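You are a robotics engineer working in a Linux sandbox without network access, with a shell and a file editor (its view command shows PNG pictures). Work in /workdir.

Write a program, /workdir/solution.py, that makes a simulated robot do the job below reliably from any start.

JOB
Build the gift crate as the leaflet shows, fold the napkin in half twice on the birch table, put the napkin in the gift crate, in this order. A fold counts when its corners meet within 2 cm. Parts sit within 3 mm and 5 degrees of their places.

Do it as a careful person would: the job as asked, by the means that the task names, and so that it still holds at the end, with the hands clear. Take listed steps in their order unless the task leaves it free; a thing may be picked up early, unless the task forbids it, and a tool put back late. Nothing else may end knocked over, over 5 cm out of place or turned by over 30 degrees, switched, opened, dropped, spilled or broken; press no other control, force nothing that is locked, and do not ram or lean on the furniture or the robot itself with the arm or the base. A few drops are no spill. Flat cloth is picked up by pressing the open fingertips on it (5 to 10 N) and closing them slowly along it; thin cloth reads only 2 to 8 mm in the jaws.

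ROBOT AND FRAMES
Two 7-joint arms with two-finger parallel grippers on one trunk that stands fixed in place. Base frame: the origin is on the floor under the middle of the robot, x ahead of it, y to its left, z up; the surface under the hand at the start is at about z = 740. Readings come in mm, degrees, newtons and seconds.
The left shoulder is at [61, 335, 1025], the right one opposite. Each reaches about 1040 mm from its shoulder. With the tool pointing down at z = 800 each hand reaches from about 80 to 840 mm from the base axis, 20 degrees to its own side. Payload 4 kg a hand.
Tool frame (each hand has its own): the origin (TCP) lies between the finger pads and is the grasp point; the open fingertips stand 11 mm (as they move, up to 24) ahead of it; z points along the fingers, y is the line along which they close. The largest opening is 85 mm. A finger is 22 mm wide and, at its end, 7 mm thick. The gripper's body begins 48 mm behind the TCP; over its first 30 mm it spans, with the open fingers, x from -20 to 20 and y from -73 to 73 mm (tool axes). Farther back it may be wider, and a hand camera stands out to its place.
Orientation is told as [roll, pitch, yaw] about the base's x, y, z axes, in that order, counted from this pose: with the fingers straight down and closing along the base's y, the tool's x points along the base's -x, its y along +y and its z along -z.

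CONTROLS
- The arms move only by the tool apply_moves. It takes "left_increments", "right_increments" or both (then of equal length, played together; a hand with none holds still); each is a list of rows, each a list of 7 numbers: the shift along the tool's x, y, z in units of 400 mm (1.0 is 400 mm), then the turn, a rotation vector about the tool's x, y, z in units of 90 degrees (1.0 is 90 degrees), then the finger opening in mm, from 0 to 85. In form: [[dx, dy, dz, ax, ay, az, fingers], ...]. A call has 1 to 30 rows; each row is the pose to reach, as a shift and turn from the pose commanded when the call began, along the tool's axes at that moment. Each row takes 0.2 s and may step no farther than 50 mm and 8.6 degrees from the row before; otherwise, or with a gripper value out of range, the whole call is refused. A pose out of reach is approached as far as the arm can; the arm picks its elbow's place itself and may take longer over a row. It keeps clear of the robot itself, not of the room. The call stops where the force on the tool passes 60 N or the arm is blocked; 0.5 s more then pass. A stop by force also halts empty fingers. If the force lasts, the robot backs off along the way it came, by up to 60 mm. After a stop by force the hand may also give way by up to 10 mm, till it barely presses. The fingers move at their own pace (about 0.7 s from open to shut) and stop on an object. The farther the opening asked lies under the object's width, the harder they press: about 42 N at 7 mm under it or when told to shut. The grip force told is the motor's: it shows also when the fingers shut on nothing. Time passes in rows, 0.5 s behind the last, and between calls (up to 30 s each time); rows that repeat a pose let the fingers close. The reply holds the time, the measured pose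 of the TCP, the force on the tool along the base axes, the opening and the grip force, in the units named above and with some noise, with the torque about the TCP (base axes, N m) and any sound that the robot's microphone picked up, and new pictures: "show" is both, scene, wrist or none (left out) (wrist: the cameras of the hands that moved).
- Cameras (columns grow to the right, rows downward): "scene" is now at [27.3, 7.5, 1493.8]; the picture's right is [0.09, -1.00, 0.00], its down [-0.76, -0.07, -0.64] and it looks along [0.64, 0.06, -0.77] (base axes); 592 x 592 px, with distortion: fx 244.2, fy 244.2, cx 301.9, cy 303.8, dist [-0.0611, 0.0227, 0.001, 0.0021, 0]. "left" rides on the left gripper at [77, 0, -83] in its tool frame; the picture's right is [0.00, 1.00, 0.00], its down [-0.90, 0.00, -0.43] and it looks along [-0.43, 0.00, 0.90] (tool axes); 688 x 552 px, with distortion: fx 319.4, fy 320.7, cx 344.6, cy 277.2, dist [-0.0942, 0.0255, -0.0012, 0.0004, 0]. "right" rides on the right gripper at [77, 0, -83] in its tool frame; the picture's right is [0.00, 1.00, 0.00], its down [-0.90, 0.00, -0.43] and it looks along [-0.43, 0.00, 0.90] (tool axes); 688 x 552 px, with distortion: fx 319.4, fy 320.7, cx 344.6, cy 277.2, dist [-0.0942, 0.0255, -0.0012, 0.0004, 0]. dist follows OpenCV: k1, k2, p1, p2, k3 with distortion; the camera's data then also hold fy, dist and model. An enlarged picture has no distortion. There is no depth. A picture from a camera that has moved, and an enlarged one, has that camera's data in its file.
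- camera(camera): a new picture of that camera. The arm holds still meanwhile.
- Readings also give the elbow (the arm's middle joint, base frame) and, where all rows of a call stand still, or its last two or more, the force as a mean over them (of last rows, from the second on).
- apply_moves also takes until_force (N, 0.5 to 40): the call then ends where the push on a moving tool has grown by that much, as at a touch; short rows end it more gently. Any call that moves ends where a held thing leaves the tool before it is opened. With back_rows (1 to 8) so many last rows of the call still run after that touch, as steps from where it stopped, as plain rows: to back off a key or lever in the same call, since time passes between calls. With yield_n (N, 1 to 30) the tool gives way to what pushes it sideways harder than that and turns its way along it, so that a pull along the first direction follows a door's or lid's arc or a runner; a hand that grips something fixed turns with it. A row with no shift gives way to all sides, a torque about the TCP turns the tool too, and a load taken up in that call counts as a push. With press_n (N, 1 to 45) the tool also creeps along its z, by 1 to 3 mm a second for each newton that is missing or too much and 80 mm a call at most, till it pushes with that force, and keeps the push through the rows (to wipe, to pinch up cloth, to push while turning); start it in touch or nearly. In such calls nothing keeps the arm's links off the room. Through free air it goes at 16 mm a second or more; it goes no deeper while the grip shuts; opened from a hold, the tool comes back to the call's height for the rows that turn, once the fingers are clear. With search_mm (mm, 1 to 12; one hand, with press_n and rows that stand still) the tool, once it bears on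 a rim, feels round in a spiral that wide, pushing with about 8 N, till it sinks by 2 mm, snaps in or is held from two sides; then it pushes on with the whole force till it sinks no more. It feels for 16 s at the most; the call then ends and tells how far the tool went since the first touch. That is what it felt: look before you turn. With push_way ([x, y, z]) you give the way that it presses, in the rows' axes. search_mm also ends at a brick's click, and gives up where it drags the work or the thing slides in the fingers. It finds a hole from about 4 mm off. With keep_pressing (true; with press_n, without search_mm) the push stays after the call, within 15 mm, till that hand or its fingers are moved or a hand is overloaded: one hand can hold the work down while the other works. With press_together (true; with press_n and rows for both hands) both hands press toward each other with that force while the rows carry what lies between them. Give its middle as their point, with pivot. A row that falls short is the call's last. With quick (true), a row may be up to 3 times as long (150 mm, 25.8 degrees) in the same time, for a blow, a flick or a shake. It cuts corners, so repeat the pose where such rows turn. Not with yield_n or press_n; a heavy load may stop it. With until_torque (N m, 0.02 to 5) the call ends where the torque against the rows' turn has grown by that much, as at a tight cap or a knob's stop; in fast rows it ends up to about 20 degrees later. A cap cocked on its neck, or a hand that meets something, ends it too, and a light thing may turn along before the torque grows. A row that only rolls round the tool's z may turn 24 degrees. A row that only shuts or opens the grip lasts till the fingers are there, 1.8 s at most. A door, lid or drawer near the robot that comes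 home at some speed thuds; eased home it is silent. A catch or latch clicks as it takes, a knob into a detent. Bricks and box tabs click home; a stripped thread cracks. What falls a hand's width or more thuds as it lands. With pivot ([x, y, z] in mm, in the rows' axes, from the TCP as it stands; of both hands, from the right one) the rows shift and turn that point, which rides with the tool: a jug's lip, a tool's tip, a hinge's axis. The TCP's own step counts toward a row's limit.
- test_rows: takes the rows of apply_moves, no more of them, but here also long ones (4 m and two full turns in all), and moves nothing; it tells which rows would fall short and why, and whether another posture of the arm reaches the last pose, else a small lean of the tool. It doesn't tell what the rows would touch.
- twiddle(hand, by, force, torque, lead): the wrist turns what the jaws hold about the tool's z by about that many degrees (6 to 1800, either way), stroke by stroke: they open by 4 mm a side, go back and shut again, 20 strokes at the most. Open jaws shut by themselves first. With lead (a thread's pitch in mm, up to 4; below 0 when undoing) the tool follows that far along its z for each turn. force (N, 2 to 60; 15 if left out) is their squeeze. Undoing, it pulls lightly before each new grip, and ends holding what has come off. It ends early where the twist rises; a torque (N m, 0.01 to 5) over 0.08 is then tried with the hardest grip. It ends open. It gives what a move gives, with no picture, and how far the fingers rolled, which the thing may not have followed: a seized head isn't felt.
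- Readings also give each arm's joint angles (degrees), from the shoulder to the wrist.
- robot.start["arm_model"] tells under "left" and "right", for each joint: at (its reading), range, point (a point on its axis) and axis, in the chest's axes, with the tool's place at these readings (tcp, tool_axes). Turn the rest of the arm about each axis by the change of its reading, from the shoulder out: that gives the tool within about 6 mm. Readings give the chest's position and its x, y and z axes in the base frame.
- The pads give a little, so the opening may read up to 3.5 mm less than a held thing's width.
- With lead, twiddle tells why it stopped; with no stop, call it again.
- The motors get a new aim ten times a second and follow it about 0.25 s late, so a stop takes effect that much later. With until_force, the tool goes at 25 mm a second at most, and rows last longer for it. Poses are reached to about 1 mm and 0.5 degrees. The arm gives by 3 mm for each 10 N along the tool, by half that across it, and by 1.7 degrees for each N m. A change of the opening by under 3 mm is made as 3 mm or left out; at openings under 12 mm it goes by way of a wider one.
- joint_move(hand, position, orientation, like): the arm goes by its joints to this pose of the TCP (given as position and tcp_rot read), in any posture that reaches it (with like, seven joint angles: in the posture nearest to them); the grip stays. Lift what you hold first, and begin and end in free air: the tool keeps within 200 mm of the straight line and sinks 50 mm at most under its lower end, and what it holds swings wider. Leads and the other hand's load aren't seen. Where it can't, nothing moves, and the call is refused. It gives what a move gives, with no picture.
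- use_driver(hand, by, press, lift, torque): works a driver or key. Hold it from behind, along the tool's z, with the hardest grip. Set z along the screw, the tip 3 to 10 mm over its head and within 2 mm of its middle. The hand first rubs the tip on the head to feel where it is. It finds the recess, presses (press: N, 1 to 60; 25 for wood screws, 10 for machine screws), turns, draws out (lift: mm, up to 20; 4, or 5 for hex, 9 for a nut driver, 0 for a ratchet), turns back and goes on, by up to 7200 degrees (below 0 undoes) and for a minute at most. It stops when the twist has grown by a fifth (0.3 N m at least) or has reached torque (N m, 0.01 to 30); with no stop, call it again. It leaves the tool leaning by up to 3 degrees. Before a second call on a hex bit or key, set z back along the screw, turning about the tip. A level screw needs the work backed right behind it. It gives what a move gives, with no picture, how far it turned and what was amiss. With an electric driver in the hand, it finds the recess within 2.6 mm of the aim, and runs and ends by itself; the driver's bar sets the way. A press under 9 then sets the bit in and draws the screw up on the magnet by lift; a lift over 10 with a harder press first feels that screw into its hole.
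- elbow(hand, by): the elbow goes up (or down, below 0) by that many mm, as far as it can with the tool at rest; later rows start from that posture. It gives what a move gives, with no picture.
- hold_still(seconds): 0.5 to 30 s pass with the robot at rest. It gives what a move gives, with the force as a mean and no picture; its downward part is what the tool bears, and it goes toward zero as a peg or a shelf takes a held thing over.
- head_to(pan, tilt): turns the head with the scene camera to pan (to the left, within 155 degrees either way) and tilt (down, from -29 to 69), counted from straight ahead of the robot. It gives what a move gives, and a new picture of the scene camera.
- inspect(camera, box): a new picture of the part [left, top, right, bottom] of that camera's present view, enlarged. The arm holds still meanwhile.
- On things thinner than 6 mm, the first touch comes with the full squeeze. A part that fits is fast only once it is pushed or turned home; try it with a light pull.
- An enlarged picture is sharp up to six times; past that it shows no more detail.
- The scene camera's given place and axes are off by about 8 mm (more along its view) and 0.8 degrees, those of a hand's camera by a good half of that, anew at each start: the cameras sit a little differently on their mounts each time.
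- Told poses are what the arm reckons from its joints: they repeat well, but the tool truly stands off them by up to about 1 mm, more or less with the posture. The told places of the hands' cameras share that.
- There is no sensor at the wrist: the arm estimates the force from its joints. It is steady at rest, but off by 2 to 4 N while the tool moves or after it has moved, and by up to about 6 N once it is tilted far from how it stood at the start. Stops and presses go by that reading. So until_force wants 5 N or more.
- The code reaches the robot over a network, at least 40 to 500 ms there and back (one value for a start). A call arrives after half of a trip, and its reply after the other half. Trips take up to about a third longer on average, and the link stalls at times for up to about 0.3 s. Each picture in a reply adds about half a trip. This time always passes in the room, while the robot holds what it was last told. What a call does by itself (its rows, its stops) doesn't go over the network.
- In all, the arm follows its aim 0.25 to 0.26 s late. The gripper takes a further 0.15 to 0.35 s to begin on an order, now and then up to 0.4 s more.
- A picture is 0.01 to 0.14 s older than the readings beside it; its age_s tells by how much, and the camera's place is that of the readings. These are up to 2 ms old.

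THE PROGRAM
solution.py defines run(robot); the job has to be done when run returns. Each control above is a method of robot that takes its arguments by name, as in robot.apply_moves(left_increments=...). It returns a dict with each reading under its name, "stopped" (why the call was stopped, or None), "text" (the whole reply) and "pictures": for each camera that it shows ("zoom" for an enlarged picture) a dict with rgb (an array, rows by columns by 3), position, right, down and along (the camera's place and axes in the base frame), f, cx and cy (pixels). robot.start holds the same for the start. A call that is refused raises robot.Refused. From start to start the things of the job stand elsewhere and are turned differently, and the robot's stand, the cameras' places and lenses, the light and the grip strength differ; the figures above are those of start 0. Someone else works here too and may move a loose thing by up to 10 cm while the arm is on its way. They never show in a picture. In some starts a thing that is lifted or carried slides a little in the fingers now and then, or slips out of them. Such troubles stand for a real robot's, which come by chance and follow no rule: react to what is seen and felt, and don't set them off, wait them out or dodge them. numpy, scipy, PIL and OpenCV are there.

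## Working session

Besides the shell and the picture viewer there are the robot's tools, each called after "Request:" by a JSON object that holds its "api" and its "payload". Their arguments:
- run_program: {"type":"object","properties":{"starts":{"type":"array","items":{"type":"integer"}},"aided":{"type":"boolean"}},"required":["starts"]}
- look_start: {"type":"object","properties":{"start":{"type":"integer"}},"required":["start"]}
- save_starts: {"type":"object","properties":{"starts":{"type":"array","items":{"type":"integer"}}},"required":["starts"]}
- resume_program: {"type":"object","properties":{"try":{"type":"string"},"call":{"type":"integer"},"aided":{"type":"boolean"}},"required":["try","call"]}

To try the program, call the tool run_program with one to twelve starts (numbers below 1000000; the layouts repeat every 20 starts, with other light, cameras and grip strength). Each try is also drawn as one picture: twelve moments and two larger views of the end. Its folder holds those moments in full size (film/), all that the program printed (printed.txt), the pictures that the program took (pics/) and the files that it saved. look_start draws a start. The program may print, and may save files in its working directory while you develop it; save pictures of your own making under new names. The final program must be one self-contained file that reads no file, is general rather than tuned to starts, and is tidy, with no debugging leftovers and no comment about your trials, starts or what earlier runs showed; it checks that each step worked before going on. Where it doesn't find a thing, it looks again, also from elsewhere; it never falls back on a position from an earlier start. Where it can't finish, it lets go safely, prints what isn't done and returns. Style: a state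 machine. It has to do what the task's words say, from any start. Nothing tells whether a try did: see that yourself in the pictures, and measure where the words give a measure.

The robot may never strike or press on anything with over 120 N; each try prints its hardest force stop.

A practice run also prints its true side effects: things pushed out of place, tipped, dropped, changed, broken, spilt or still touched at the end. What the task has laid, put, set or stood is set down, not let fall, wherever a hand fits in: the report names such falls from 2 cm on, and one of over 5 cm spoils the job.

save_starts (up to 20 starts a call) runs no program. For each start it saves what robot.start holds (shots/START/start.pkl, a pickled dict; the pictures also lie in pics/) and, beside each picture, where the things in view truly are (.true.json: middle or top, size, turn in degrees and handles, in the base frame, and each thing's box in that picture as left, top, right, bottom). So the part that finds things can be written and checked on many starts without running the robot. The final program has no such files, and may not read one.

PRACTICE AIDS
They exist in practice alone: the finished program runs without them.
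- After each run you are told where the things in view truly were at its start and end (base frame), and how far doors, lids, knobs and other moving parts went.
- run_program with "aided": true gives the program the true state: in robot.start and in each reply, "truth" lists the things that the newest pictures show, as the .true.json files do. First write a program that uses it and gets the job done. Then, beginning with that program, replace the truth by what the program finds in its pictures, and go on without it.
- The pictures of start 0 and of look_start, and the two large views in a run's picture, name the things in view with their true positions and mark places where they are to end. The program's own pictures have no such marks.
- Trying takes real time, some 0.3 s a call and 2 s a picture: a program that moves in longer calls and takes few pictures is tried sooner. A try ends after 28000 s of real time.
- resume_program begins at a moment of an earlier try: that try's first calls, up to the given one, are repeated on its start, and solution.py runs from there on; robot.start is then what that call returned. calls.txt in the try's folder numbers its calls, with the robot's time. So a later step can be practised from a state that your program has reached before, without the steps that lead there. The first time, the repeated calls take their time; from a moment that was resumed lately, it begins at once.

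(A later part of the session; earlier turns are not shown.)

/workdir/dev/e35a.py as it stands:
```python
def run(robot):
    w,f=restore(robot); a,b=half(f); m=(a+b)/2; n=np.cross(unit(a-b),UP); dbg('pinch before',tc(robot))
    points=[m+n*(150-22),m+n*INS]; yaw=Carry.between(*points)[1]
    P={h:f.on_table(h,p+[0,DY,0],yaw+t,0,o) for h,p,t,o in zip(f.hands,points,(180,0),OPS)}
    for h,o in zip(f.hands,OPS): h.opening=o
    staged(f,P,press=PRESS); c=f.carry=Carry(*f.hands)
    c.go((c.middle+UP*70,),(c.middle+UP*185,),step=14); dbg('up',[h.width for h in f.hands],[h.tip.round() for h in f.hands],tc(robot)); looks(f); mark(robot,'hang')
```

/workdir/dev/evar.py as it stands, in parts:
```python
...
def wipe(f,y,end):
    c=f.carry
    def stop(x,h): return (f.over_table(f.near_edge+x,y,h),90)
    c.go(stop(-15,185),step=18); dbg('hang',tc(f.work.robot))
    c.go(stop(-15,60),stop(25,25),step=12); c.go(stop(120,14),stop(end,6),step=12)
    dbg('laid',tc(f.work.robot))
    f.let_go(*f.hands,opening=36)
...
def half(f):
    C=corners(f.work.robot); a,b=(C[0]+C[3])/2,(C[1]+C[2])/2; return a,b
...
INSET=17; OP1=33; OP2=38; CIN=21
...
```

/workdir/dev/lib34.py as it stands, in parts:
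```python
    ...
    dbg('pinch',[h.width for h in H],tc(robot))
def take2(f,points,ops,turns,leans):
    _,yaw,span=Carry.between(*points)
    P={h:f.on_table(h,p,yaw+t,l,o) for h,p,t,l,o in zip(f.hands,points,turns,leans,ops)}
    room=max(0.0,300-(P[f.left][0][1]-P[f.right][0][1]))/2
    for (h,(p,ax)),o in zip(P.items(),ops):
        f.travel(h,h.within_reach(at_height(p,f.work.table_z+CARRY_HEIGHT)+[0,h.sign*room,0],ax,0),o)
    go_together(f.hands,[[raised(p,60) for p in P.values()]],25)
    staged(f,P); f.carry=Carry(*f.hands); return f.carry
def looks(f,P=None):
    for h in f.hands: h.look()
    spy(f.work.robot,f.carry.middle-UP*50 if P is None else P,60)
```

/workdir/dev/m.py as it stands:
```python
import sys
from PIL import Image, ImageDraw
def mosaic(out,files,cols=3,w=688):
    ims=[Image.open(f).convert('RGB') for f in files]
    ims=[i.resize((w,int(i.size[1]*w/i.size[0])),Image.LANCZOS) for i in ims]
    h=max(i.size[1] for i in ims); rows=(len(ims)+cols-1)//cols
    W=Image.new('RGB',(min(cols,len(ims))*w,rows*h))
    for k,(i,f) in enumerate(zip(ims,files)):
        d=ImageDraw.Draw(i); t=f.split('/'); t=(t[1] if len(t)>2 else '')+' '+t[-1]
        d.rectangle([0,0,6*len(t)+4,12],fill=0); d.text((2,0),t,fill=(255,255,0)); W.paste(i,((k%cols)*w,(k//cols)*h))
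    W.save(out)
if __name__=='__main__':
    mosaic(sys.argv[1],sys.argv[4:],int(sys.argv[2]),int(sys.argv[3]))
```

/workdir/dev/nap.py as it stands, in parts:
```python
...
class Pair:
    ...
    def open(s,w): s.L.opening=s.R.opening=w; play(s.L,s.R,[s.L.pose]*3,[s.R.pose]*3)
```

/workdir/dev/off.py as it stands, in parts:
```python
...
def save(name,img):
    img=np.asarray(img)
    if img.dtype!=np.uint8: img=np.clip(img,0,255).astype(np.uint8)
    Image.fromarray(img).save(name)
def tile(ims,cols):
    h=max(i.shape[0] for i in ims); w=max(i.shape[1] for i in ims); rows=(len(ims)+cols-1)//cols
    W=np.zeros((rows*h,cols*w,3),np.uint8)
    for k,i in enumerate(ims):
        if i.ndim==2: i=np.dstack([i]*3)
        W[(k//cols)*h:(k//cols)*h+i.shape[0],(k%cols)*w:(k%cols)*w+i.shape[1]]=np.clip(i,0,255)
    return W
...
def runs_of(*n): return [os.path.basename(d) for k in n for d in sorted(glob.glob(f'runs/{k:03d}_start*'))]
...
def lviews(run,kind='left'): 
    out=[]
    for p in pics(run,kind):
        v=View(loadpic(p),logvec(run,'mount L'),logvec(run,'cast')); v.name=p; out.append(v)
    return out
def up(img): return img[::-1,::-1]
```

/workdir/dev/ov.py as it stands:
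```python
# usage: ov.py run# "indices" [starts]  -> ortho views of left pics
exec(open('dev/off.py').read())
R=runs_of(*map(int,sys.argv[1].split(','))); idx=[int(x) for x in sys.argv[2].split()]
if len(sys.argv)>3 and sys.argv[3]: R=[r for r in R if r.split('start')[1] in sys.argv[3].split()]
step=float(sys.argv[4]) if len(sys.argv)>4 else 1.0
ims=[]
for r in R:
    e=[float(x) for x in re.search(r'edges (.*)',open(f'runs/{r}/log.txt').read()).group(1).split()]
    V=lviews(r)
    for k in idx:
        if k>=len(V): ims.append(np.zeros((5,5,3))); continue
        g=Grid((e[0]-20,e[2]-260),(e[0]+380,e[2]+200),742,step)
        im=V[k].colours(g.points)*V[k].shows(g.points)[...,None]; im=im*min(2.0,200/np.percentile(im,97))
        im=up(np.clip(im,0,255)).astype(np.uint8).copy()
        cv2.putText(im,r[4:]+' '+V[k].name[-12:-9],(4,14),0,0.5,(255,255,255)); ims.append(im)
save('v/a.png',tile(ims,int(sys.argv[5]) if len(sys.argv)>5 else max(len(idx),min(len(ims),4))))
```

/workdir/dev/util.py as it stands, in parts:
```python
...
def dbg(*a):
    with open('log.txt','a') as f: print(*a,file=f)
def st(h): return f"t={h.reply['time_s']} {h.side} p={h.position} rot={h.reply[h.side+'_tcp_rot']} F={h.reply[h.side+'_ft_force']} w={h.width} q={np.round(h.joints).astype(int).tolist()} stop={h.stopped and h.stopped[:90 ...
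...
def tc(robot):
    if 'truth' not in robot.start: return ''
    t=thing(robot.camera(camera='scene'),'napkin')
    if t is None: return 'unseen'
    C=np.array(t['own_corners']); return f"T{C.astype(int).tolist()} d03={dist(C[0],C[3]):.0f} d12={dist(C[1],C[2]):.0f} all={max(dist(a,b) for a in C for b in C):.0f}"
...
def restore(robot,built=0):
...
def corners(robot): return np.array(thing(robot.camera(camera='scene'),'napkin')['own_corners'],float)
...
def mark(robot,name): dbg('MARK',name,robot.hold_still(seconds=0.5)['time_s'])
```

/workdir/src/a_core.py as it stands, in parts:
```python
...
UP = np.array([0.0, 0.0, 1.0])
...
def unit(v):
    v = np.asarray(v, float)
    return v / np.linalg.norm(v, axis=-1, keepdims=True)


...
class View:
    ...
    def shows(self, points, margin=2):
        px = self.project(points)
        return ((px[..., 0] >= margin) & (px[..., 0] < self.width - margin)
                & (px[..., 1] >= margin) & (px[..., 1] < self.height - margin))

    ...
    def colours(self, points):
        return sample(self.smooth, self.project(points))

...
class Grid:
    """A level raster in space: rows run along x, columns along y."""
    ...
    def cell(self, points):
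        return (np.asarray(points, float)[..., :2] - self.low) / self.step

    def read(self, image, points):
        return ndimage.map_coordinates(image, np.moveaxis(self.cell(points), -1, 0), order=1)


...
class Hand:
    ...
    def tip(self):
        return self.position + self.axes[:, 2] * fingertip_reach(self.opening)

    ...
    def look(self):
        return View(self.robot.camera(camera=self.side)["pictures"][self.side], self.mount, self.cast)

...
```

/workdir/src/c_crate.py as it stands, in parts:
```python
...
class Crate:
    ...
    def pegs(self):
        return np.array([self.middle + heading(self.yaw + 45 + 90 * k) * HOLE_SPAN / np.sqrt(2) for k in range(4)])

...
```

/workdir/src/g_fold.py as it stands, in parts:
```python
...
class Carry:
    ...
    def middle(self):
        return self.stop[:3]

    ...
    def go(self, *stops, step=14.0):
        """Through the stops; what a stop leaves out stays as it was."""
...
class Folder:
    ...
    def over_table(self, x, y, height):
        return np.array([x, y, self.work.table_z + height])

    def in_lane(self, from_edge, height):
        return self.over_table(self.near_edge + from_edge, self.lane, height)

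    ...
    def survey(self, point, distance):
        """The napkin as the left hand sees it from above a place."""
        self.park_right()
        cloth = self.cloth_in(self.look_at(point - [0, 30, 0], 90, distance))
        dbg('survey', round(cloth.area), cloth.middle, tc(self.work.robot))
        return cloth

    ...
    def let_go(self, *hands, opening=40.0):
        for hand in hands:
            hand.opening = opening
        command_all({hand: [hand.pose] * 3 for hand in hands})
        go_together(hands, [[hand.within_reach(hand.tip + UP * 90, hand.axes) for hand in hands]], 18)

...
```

Request:
{"api": "resume_program", "payload": {"try": "071_start123", "call": 144, "aided": true}}

```text
start 123: the program crashed; ended at 331 s after 16 calls; force stops 0; side effects: gift napkin is still touched; picture: runs/072_start123/film.png
truly, at the start (base frame, mm): gift crate middle [391.0, -134.0, 770.0], turned -84.0 degrees; purple slat middle [248.0, -418.0, 752.0], turned -90.0 degrees; purple slat middle [284.0, -420.0, 752.0], turned -90.0 degrees; orange slat middle [461.0, -418.0, 752.0], turned -90.0 degrees; orange slat middle [497.0, -420.0, 752.0], turned -90.0 degrees; purple slat middle [319.0, -422.0, 752.0], turned -90.0 degrees; purple slat middle [355.0, -418.0, 752.0], turned -90.0 degrees; orange slat middle [532.0, -422.0, 752.0], turned -90.0 degrees; orange slat middle [685.0, -449.0, 744.0], turned -71.0 degrees; purple slat middle [390.0, -420.0, 752.0], turned -90.0 degrees; purple slat middle [426.0, -422.0, 752.0], turned -90.0 degrees; napkin middle [671.0, 365.0, 759.0], its own corners [[601.0, 463.0, 745.0], [585.0, 281.0, 756.0], [739.0, 264.0, 745.0], [760.0, 444.0, 745.0]], 30% lying open; birch table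 top [498.0, 0.0, 740.0], turned -90.0 degrees; gift crate top [391.0, -134.0, 751.0], turned -84.0 degrees; crate leaflet middle [649.0, -48.0, 873.0], turned -90.0 degrees; slat board middle [408.0, -420.0, 744.0], turned -90.0 degrees
truly, at the end (base frame, mm): gift crate middle [391.0, -134.0, 770.0], turned -84.0 degrees; purple slat middle [248.0, -418.0, 752.0], turned -90.0 degrees; purple slat middle [284.0, -420.0, 752.0], turned -90.0 degrees; purple slat middle [319.0, -422.0, 752.0], turned -90.0 degrees; purple slat middle [355.0, -418.0, 752.0], turned -90.0 degrees; orange slat middle [532.0, -422.0, 752.0], turned -90.0 degrees; orange slat middle [685.0, -449.0, 744.0], turned -71.0 degrees; napkin middle [405.0, 230.0, 842.0], its own corners [[330.0, 240.0, 762.0], [341.0, 217.0, 763.0], [347.0, 228.0, 751.0], [340.0, 234.0, 753.0]], 8% lying open; birch table top [498.0, 0.0, 740.0], turned -90.0 degrees; gift crate top [391.0, -134.0, 751.0], turned -84.0 degrees; napkin tray middle [672.0, 364.0, 748.0], turned -94.0 degrees; crate leaflet middle [649.0, -48.0, 873.0], turned -90.0 degrees
Traceback (most recent call last):
  File "solution.py", line 1913, in run
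    c.go((c.middle+UP*70,),(c.middle+UP*185,),step=14); dbg('up',[h.width for h in f.hands],[h.tip.round() for h in f.hands],tc(robot)); looks(f); mark(robot,'hang')
    ~~~~^^^^^^^^^^^^^^^^^^^^^^^^^^^^^^^^^^^^^^^^^^^^^^
  File "solution.py", line 1267, in go
    go_together(self.hands, poses, step)
    ~~~~~~~~~~~^^^^^^^^^^^^^^^^^^^^^^^^^
  File "solution.py", line 358, in go_together
    raise Interrupted("an arm fell short")
<run_path>.Interrupted: an arm fell short
```

```bash
cd /workdir; bash dev/var e35a "INS=20;DY=0;OPS=(62,62);PRESS=18"
```

```text
(no output)
```

Request:
{"api": "resume_program", "payload": {"try": "071_start123", "call": 144, "aided": true}}

```text
start 123: the program crashed; ended at 334 s after 17 calls; force stops 0; side effects: gift napkin is still touched; picture: runs/073_start123/film.png
truly, at the start (base frame, mm): gift crate middle [391.0, -134.0, 770.0], turned -84.0 degrees; purple slat middle [248.0, -418.0, 752.0], turned -90.0 degrees; purple slat middle [284.0, -420.0, 752.0], turned -90.0 degrees; orange slat middle [461.0, -418.0, 752.0], turned -90.0 degrees; orange slat middle [497.0, -420.0, 752.0], turned -90.0 degrees; purple slat middle [319.0, -422.0, 752.0], turned -90.0 degrees; purple slat middle [355.0, -418.0, 752.0], turned -90.0 degrees; orange slat middle [532.0, -422.0, 752.0], turned -90.0 degrees; orange slat middle [685.0, -449.0, 744.0], turned -71.0 degrees; purple slat middle [390.0, -420.0, 752.0], turned -90.0 degrees; purple slat middle [426.0, -422.0, 752.0], turned -90.0 degrees; napkin middle [671.0, 365.0, 759.0], its own corners [[601.0, 463.0, 745.0], [585.0, 281.0, 756.0], [739.0, 264.0, 745.0], [760.0, 444.0, 745.0]], 30% lying open; birch table top [498.0, 0.0, 740.0],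 turned -90.0 degrees; gift crate top [391.0, -134.0, 751.0], turned -84.0 degrees; crate leaflet middle [649.0, -48.0, 873.0], turned -90.0 degrees; slat board middle [408.0, -420.0, 744.0], turned -90.0 degrees
truly, at the end (base frame, mm): gift crate middle [391.0, -134.0, 770.0], turned -84.0 degrees; purple slat middle [248.0, -418.0, 752.0], turned -90.0 degrees; orange slat middle [461.0, -418.0, 752.0], turned -90.0 degrees; orange slat middle [497.0, -420.0, 752.0], turned -90.0 degrees; orange slat middle [532.0, -422.0, 752.0], turned -90.0 degrees; orange slat middle [685.0, -449.0, 744.0], turned -71.0 degrees; purple slat middle [426.0, -422.0, 752.0], turned -90.0 degrees; napkin middle [398.0, 228.0, 862.0], its own corners [[320.0, 231.0, 783.0], [322.0, 215.0, 794.0], [332.0, 217.0, 778.0], [324.0, 229.0, 781.0]], 10% lying open; birch table top [498.0, 0.0, 740.0], turned -90.0 degrees; gift crate top [391.0, -134.0, 751.0], turned -84.0 degrees; napkin tray middle [672.0, 364.0, 748.0], turned -94.0 degrees; crate leaflet middle [649.0, -48.0, 873.0], turned -90.0 degrees
Traceback (most recent call last):
  File "solution.py", line 1913, in run
    c.go((c.middle+UP*70,),(c.middle+UP*185,),step=14); dbg('up',[h.width for h in f.hands],[h.tip.round() for h in f.hands],tc(robot)); looks(f); mark(robot,'hang')
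    ~~~~^^^^^^^^^^^^^^^^^^^^^^^^^^^^^^^^^^^^^^^^^^^^^^
  File "solution.py", line 1267, in go
    go_together(self.hands, poses, step)
    ~~~~~~~~~~~^^^^^^^^^^^^^^^^^^^^^^^^^
  File "solution.py", line 358, in go_together
    raise Interrupted("an arm fell short")
<run_path>.Interrupted: an arm fell short
```

```bash
cd /workdir; for r in 72 73; do bash dev/sh $r "pinch|up|swept|laid|FOLD|int"; done; python3 dev/m.py v/a.png 3 480 $(for r in 72 73; do ls runs/0$r*/pics/*_left.png | tail -1;  ls runs/0$r*/pics/*_right.png | tail -1; ls runs/0$r*/pics/*_zoom.png | tail -1; done)
```

```text
## runs/072_start123
pinch before T[321,395|321,76|323,66|325,386] d03=10 d12=10 all=329
pinch [2.8,3.2] T[326,382|319,95|322,84|330,379] d03=5 d12=11 all=298
    raise Interrupted("an arm fell short")
<run_path>.Interrupted: an arm fell short
## runs/073_start123
pinch before T[321,395|321,76|323,66|325,386] d03=10 d12=10 all=329
pinch [6,4.8] T[322,364|319,111|323,99|328,363] d03=6 d12=13 all=265
    raise Interrupted("an arm fell short")
<run_path>.Interrupted: an arm fell shortls: cannot access 'runs/072*/pics/*_left.png': No such file or directory
ls: cannot access 'runs/072*/pics/*_right.png': No such file or directory
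ls: cannot access 'runs/072*/pics/*_zoom.png': No such file or directory
ls: cannot access 'runs/073*/pics/*_left.png': No such file or directory
ls: cannot access 'runs/073*/pics/*_right.png': No such file or directory
ls: cannot access 'runs/073*/pics/*_zoom.png': No such file or directory
Traceback (most recent call last):
  File "/workdir/dev/m.py", line 13, in <module>
    mosaic(sys.argv[1],sys.argv[4:],int(sys.argv[2]),int(sys.argv[3]))
    ~~~~~~^^^^^^^^^^^^^^^^^^^^^^^^^^^^^^^^^^^^^^^^^^^^^^^^^^^^^^^^^^^^
  File "/workdir/dev/m.py", line 6, in mosaic
    h=max(i.size[1] for i in ims); rows=(len(ims)+cols-1)//cols
ValueError: max() iterable argument is empty
```

View /workdir/v/a.png

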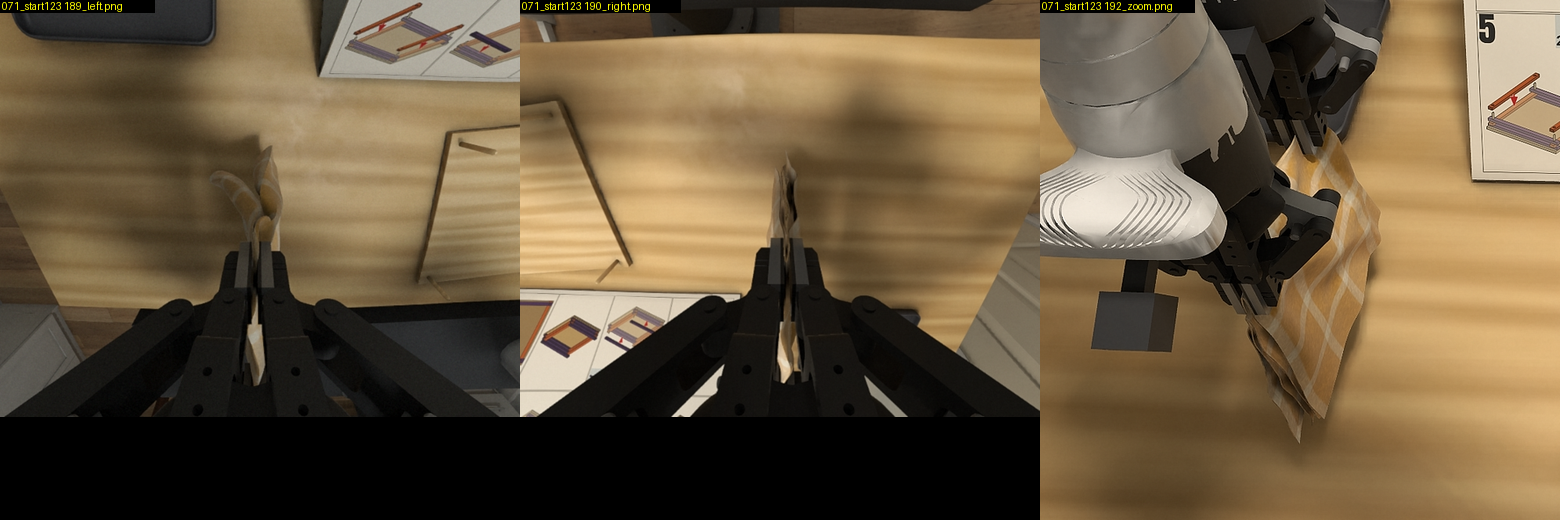

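```bash
cd /workdir; cat >> dev/lib34.py <<'F'
def guarded(body):
    def run(robot):
        w,f=restore(robot)
        try: body(w,f,robot)
        except (Interrupted,Trouble) as e:
            dbg('int',e); [dbg('int',st(h),h.reply[h.side+'_elbow']) for h in f.hands]; dbg('int',f.left.reply['text'][:900].replace('\n',' '))
            for h in f.hands: h.look()
    return run
F
python3 - <<'F'
s=open('dev/e35a.py').read()
s=s.replace("def run(robot):\n    w,f=restore(robot); ","@guarded\ndef run(w,f,robot):\n    ")
open('dev/e35a.py','w').write(s)
F
bash dev/var e35a "INS=20;DY=-4;OPS=(36,36);PRESS=8"; python3 dev/m.py v/a.png 2 700 $(ls runs/072*/film/*|tail -1) runs/072*/film.png
```

```text
(no output)
```

Request:
{"api": "resume_program", "payload": {"try": "071_start123", "call": 144, "aided": true}}

```text
start 123: the program ran to its end; ended at 335 s after 19 calls; force stops 0; side effects: gift napkin is still touched; picture: runs/074_start123/film.png
truly, at the start (base frame, mm): gift crate middle [391.0, -134.0, 770.0], turned -84.0 degrees; purple slat middle [248.0, -418.0, 752.0], turned -90.0 degrees; purple slat middle [284.0, -420.0, 752.0], turned -90.0 degrees; orange slat middle [461.0, -418.0, 752.0], turned -90.0 degrees; orange slat middle [497.0, -420.0, 752.0], turned -90.0 degrees; purple slat middle [319.0, -422.0, 752.0], turned -90.0 degrees; purple slat middle [355.0, -418.0, 752.0], turned -90.0 degrees; orange slat middle [532.0, -422.0, 752.0], turned -90.0 degrees; orange slat middle [685.0, -449.0, 744.0], turned -71.0 degrees; purple slat middle [390.0, -420.0, 752.0], turned -90.0 degrees; purple slat middle [426.0, -422.0, 752.0], turned -90.0 degrees; napkin middle [671.0, 365.0, 759.0], its own corners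 [[601.0, 463.0, 745.0], [585.0, 281.0, 756.0], [739.0, 264.0, 745.0], [760.0, 444.0, 745.0]], 30% lying open; birch table top [498.0, 0.0, 740.0], turned -90.0 degrees; gift crate top [391.0, -134.0, 751.0], turned -84.0 degrees; crate leaflet middle [649.0, -48.0, 873.0], turned -90.0 degrees; slat board middle [408.0, -420.0, 744.0], turned -90.0 degrees
truly, at the end (base frame, mm): gift crate middle [391.0, -134.0, 770.0], turned -84.0 degrees; purple slat middle [248.0, -418.0, 752.0], turned -90.0 degrees; purple slat middle [284.0, -420.0, 752.0], turned -90.0 degrees; orange slat middle [497.0, -420.0, 752.0], turned -90.0 degrees; orange slat middle [532.0, -422.0, 752.0], turned -90.0 degrees; orange slat middle [685.0, -449.0, 744.0], turned -71.0 degrees; napkin middle [431.0, 224.0, 837.0], its own corners [[345.0, 238.0, 756.0], [337.0, 221.0, 780.0], [447.0, 169.0, 741.0], [472.0, 272.0, 741.0]], 12% lying open; birch table top [498.0, 0.0, 740.0], turned -90.0 degrees; gift crate top [391.0, -134.0, 751.0], turned -84.0 degrees; napkin tray middle [672.0, 364.0, 748.0], turned -94.0 degrees; crate leaflet middle [649.0, -48.0, 873.0], turned -90.0 degrees
```

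```bash
cd /workdir; for r in 74; do bash dev/sh $r "pinch|up|swept|laid|FOLD|int" 1000; done; python3 dev/m.py v/a.png 3 560 $(for r in 74; do ls runs/0$r*/pics/*_left.png | tail -1;  ls runs/0$r*/pics/*_right.png | tail -1;  ls runs/0$r*/film/* | tail -1; done)
```

```text
## runs/074_start123
pinch before T[321,395|321,76|323,66|325,386] d03=10 d12=10 all=329
pinch [3.2,3.2] T[327,382|321,92|326,80|329,375] d03=7 d12=13 all=302
int an arm fell short
int t=334.2 left p=[451 225.5 948.5] rot=[-0.1,-0.1,179.8] F=[-2,0,-1.1] w=2 q=[-20,27,-49,101,23,62,-37] stop=None [233,400.1,1401.9]
int t=334.2 right p=[342.3 226.4 938.1] rot=[-0.1,0.2,-0.1] F=[-0.1,0.1,2] w=2 q=[60,49,-8,52,6,80,114] stop=None [224.1,-58.8,1301.9]
int time_s: 334.2 left_position: [451,225.5,948.5] left_tcp_rot: [-0.1,-0.1,179.8] left_ft_force: [-2,0,-1.1] left_moment: [0.03,-0.3,-0.02] left_grip_width: 2 left_finger_force: 8.3 left_joint angles: [-19.6,26.9,-49.1,101.3,22.7,62.4,-37.1] left_elbow: [233,400.1,1401.9] right_position: [342.3,226.4,938.1] right_tcp_rot: [-0.1,0.2,-0.1] right_ft_force: [-0.1,0.1,2] right_moment: [0.11,0.15,-0.08] right_grip_width: 2 right_finger_force: 28.1 right_joint angles: [59.8,48.9,-7.9,51.5,5.9,80,113.8] right_elbow: [224.1,-58.8,1301.9] right hand out of reach,approached as far as the arm can: row 15 row 15: the arm would meet the other arm; short by 9 mm and 0 degrees left joints allow a turn about the tool's z of: [70,-40] right joints allow a turn about the tool's z of: [320,-70] chest position: [0,-0.2,1024.8] chest axes: [1.
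```

View /workdir/v/a.png

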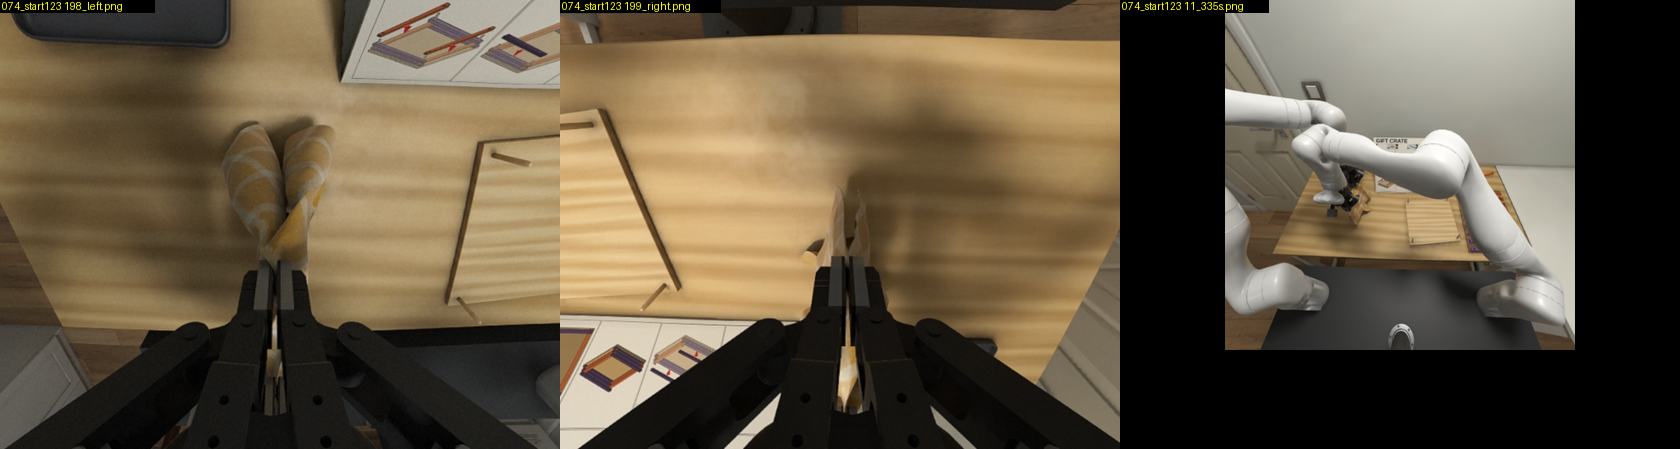

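```bash
cd /workdir; cat >> dev/lib34.py <<'F'
def fold1b(f,span=290):
    robot=f.work.robot; C=corners(robot); a,b=(C[0]+C[3])/2,(C[1]+C[2])/2; u=unit(a-b)
    c=take2(f,[a-u*INSET,b+u*INSET],(OP1,OP1),(0,-180),(0,0),stages=(0,)); dbg('span',c.span)
    c.go((c.middle+UP*20,c.yaw,span),(c.middle+UP*185,),step=12); dbg('up',[h.reply[h.side+'_ft_force'] for h in f.hands],tc(robot))
    wipe(f,max(230,f.work.crate.pegs()[:,1].max()+205),262); dbg('FOLDED 1',tc(robot))
    f.survey(f.in_lane(195,0)-[0,50,0],280); mark(robot,'half')
def fold2b(f,ins=15,cin=20,ops=(60,60),press=12,dy=0,more=2,sign=-1):
    robot=f.work.robot
    a,b=half(f); m=(a+b)/2+[0,dy,0]; n=np.cross(unit(a-b),UP)
    c=take2(f,[m+n*(WIDE-cin),m+n*ins],ops,(180,0),(6,0),press=press)
    c.go((c.middle+UP*20,c.yaw,c.span+more),(c.middle+UP*170,),step=12); dbg('up',[h.width for h in f.hands],[h.tip.round() for h in f.hands],tc(robot)); looks(f); mark(robot,'hang')
    sweep(f)
def sweep(f):
    robot=f.work.robot; c=f.carry
    x=c.middle[0]; S=lambda y,h:(f.over_table(x,y,h),)
    c.go(S(290,165),S(275,130),S(245,95),S(180,35),step=12); dbg('swept',tc(robot))
    c.go(S(130,20),S(105,6),step=12); dbg('laid',tc(robot))
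    f.let_go(*f.hands,opening=36); dbg('FOLDED 2',tc(robot))
    f.survey(f.over_table(x+30,170,0),200); mark(robot,'quarter')
WIDE=156
F
sed -i 's/def take2(f,points,ops,turns,leans):/def take2(f,points,ops,turns,leans,**kw):/; s/    staged(f,P); f.carry/    staged(f,P,**kw); f.carry/' dev/lib34.py
cat > dev/e36a.py <<'F'
@guarded
def run(w,f,robot):
    fold1b(f); fold2b(f)
F
bash dev/var e36a ""
```

```text
(no output)
```

Request:
{"api": "resume_program", "payload": {"try": "057_start123", "call": 101, "aided": true}}

```text
start 123: the program ran to its end; ended at 351 s after 69 calls; force stops 0; side effects: none; picture: runs/075_start123/film.png
truly, at the start (base frame, mm): gift crate middle [391.0, -134.0, 770.0], turned -84.0 degrees; purple slat middle [248.0, -418.0, 752.0], turned -90.0 degrees; purple slat middle [284.0, -420.0, 752.0], turned -90.0 degrees; orange slat middle [461.0, -418.0, 752.0], turned -90.0 degrees; orange slat middle [497.0, -420.0, 752.0], turned -90.0 degrees; purple slat middle [319.0, -422.0, 752.0], turned -90.0 degrees; purple slat middle [355.0, -418.0, 752.0], turned -90.0 degrees; orange slat middle [532.0, -422.0, 752.0], turned -90.0 degrees; orange slat middle [685.0, -449.0, 744.0], turned -71.0 degrees; purple slat middle [390.0, -420.0, 752.0], turned -90.0 degrees; purple slat middle [426.0, -422.0, 752.0], turned -90.0 degrees; napkin middle [671.0, 365.0, 759.0], its own corners [[601.0, 463.0, 745.0], [585.0, 281.0, 756.0], [739.0, 264.0, 745.0], [760.0, 444.0, 745.0]], 30% lying open; birch table top [498.0, 0.0, 740.0], turned -90.0 degrees; gift crate top [391.0, -134.0, 751.0], turned -84.0 degrees; crate leaflet middle [649.0, -48.0, 873.0], turned -90.0 degrees; slat board middle [408.0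, -420.0, 744.0], turned -90.0 degrees
truly, at the end (base frame, mm): gift crate middle [391.0, -134.0, 770.0], turned -84.0 degrees; purple slat middle [248.0, -418.0, 752.0], turned -90.0 degrees; purple slat middle [284.0, -420.0, 752.0], turned -90.0 degrees; orange slat middle [461.0, -418.0, 752.0], turned -90.0 degrees; orange slat middle [497.0, -420.0, 752.0], turned -90.0 degrees; purple slat middle [319.0, -422.0, 752.0], turned -90.0 degrees; purple slat middle [355.0, -418.0, 752.0], turned -90.0 degrees; orange slat middle [532.0, -422.0, 752.0], turned -90.0 degrees; orange slat middle [685.0, -449.0, 744.0], turned -71.0 degrees; purple slat middle [390.0, -420.0, 752.0], turned -90.0 degrees; purple slat middle [426.0, -422.0, 752.0], turned -90.0 degrees; napkin middle [414.0, 157.0, 745.0], its own corners [[331.0, 239.0, 741.0], [350.0, 232.0, 741.0], [355.0, 249.0, 741.0], [355.0, 249.0, 742.0]], 26% lying open; birch table top [498.0, 0.0, 740.0], turned -90.0 degrees; gift crate top [391.0, -134.0, 751.0], turned -84.0 degrees; crate leaflet middle [649.0, -48.0, 873.0], turned -90.0 degrees; slat board middle [408.0, -420.0, 744.0], turned -90.0 degrees
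```

```bash
cd /workdir; for r in 75; do bash dev/sh $r "pinch|span|hang|up|swept|laid|FOLD|int" 300; done; bash dev/mark 75; python3 dev/m.py v/a.png 3 560 $(for r in 75; do ls runs/0$r*/pics/*_left.png | tail -3;  ls runs/0$r*/pics/*_right.png | tail -1;  ls runs/0$r*/pics/*_zoom.png | tail -1; done)
```

```text
## runs/075_start123
pinch [2.4,2.4] T[244,467|243,147|530,139|529,461] d03=285 d12=287 all=435
span 283.27162891751607
up [-1.6,0.1,-0.3|0.6,2.4,0] T[387,463,776|377,148,777|385,140,778|388,459,779] d03=5 d12=11 all=323
hang T[203,390,780|192,74,780|202,66,781|204,385,784] d03=6 d12=13 all=324
laid T[323,392|322,73|324,66|325,385] d03=7 d12=7 all=326
FOLDED 1 T[323,392|321,73|324,66|325,385] d03=7 d12=8 all=326
pinch [6.4,3.2] T[323,361|331,97|338,86|335,365] d03=13 d12=13 all=279
up [2.4,3.2] [460,227,907|339,230,905] T[327,230,772|334,210,773|341,218,756|346,231,760] d03=22 d12=20 all=27
swept T[319,295|335,250|337,259|345,271] d03=36 d12=9 all=48
laid T[327,239|346,233|351,250|351,250] d03=26 d12=18 all=26
FOLDED 2 T[331,239|350,232|355,249|355,249] d03=26 d12=18 all=26
runs/075_start123: half=134 hang=158 quarter=170 
```

View /workdir/v/a.png

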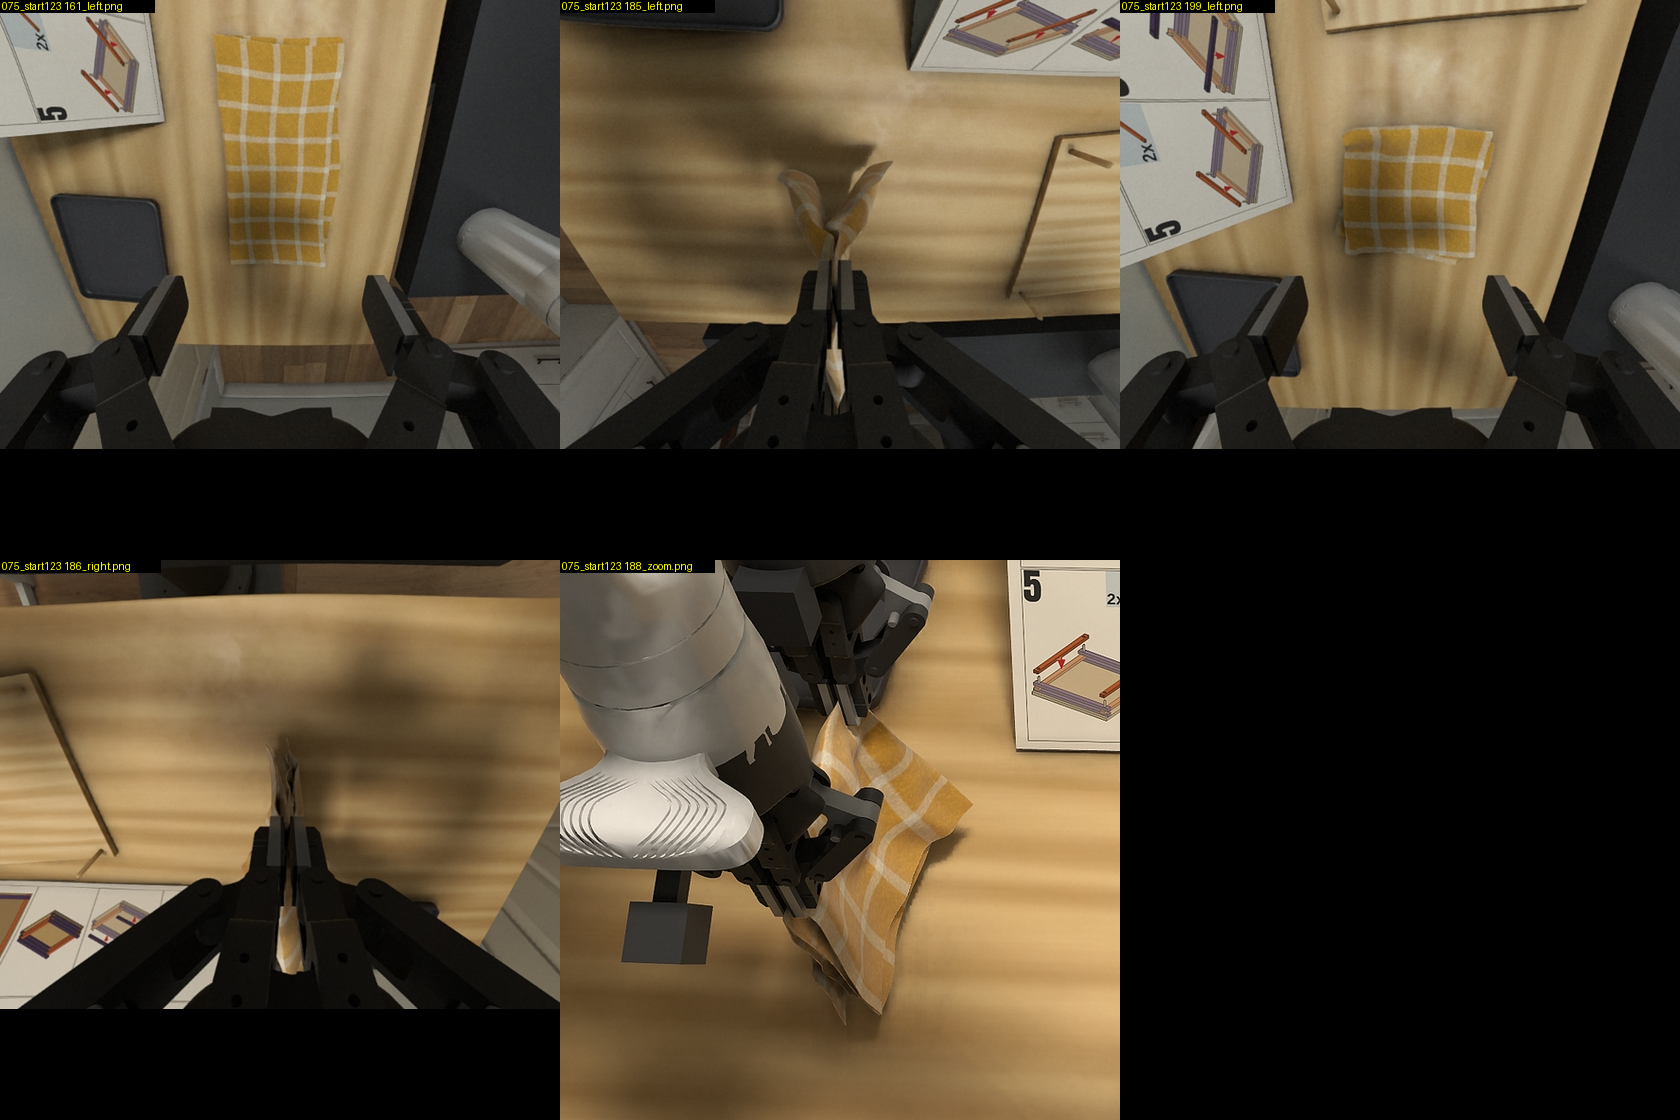

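```bash
cd /workdir; cat > dev/o2.py <<'F'
# usage: o2.py step cols  run:picindex:x0:x1:y0:y1 ...   ortho crops of left pictures with a 50 mm grid
exec(open('dev/off.py').read())
step=float(sys.argv[1]); ims=[]
for a in sys.argv[3:]:
    r,k,*b=a.split(':'); r=[x for x in runs_of(int(r[:3])) if x.endswith(r[3:])][0]; v=lviews(r)[int(k)]; b=[float(x) for x in b]
    g=Grid((b[0],b[2]),(b[1],b[3]),742,step); im=v.colours(g.points)*v.shows(g.points)[...,None]; im=np.clip(im*min(2.0,220/np.percentile(im,97)),0,255)
    for x in range(0,900,50):
        for y in range(-400,800,50):
            c=g.cell([x,y]).round().astype(int)
            if (c>0).all() and (c<g.shape).all(): im[c[0]-1:c[0]+1,c[1]-1:c[1]+1]=(0,0,255)
    im=up(im).astype(np.uint8).copy(); cv2.putText(im,a,(4,14),0,0.45,(255,255,255)); ims.append(im)
save('v/a.png',tile(ims,int(sys.argv[2])))
F
ls runs/057_start123/pics/*_left.png runs/075*/pics/*_left.png; python3 dev/o2.py 0.6 3 057123:-1:210:580:120:490 075:0:280:520:40:420 075:2:300:520:70:280
```

```text
runs/057_start123/pics/078_left.png
runs/057_start123/pics/092_left.png
runs/057_start123/pics/106_left.png
runs/057_start123/pics/120_left.png
runs/075_start123/pics/161_left.png
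runs/075_start123/pics/185_left.png
runs/075_start123/pics/199_left.png
```

View /workdir/v/a.png

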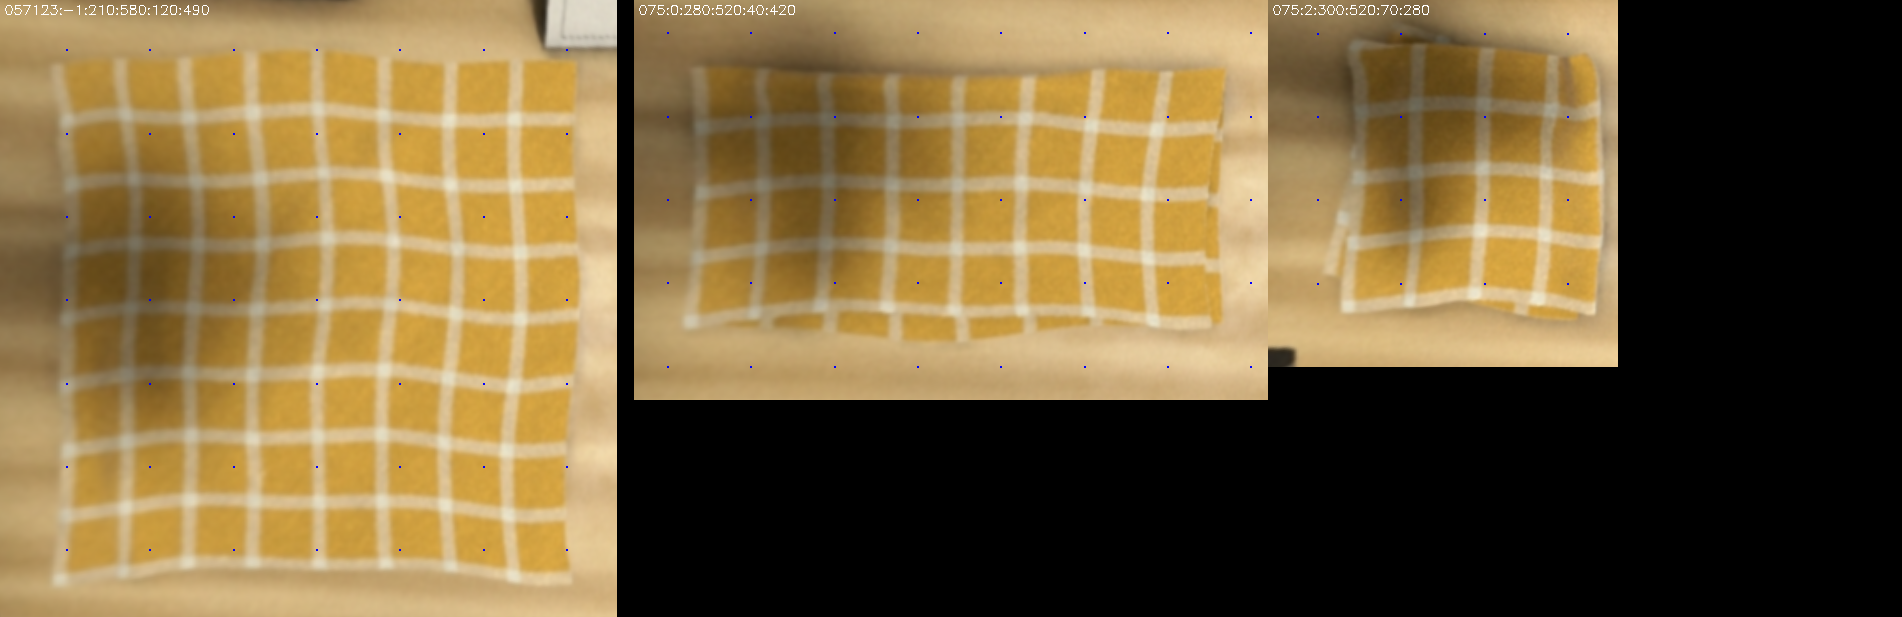

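```bash
cd /workdir; ls -d runs/06[0-9]_* | tr '\n' ' '; for r in 65 66; do bash dev/sh $r "sides" | tr '\n' ' '; done; python3 dev/ov.py 66 "-1" "" 1.25 6
```

```text
runs/060_start104 runs/060_start109 runs/060_start121 runs/060_start123 runs/060_start126 runs/060_start132 runs/060_start137 runs/060_start138 runs/061_start104 runs/061_start121 runs/061_start123 runs/061_start132 runs/061_start137 runs/061_start138 runs/062_start123 runs/063_start123 runs/064_start123 runs/065_start123 runs/066_start123 runs/067_start123 runs/068_start123 runs/069_start123 ## runs/065_start123 ## runs/066_start123 Traceback (most recent call last):
  File "/workdir/dev/ov.py", line 13, in <module>
    im=V[k].colours(g.points)*V[k].shows(g.points)[...,None]; im=im*min(2.0,200/np.percentile(im,97))
       ~^^^
IndexError: list index out of range
```

View /workdir/v/a.png

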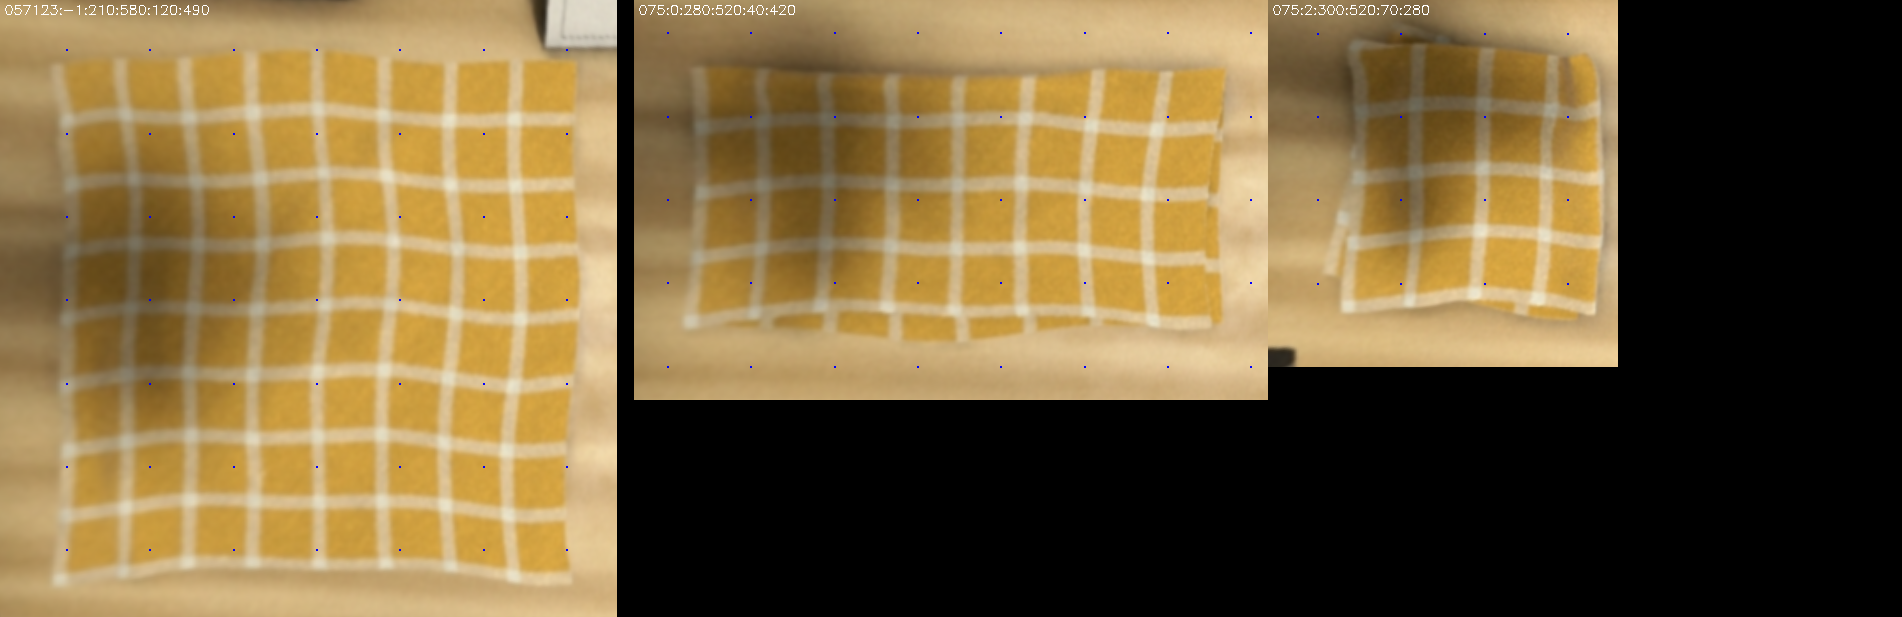

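```bash
cd /workdir; rm v/a.png; for r in 60 61; do bash dev/sh $r "sides" | tr '\n' ' '; done; python3 dev/ov.py 61 "-1" "" 1.25 6
cat > dev/e37a.py <<'F'
@guarded
def run(w,f,robot):
    fold2b(f,**KW)
F
bash dev/var e37a "KW=dict(ins=10,ops=(60,60),press=12)"
```

```text
## runs/060_start104 sides [308 214 314 310] sides [265 194 308 279] sides [300 249 310 297] sides [291 238 299 297] ## runs/060_start109 sides [251 298 312 314] sides [227 282 309 314] sides [292 316 312 311] sides [312 312 314 313] ## runs/060_start121 sides [303 245 314 314] sides [294 246 285 304] sides [318 307 313 314] sides [315 306 314 315] ## runs/060_start123 sides [295 213 306 225] sides [306 219 267 225] sides [313 274 315 309] sides [304 302 308 312] ## runs/060_start126 sides [307 216 304 229] sides [306 216 271 278] sides [315 274 316 312] sides [310 275 308 312] ## runs/060_start132 sides [281 213 213 234] sides [260 223 223 231] sides [299 224 238 298] sides [292 214 304 277] ## runs/060_start137 sides [250 304 306 311] sides [269 290 314 315] sides [313 316 313 311] sides [316 317 312 312] ## runs/060_start138 sides [308 214 300 252] sides [297 205 303 304] sides [315 258 316 314] sides [297 253 309 312] ## runs/061_start104 sides [308 245 243 297] sides [309 242 276 313] sides [305 250 288 308] sides [306 253 306 312] ## runs/061_start121 sides [269 289 211 254] sides [320 311 261 314] sides [316 317 265 316] sides [320 314 301 315] ## runs/061_start123 sides [261 299 304 320] sides [312 304 314 318] sides [315 314 319 318] ## runs/061_start132 sides [307 241 253 319] sides [300 244 258 320] sides [308 227 267 321] sides [318 209 290 319] ## runs/061_start137 sides [261 297 211 250] sides [319 314 312 312] ## runs/061_start138 sides [310 240 319 244] sides [296 236 312 298] sides [303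 246 310 292] sides [298 261 315 314] 
```

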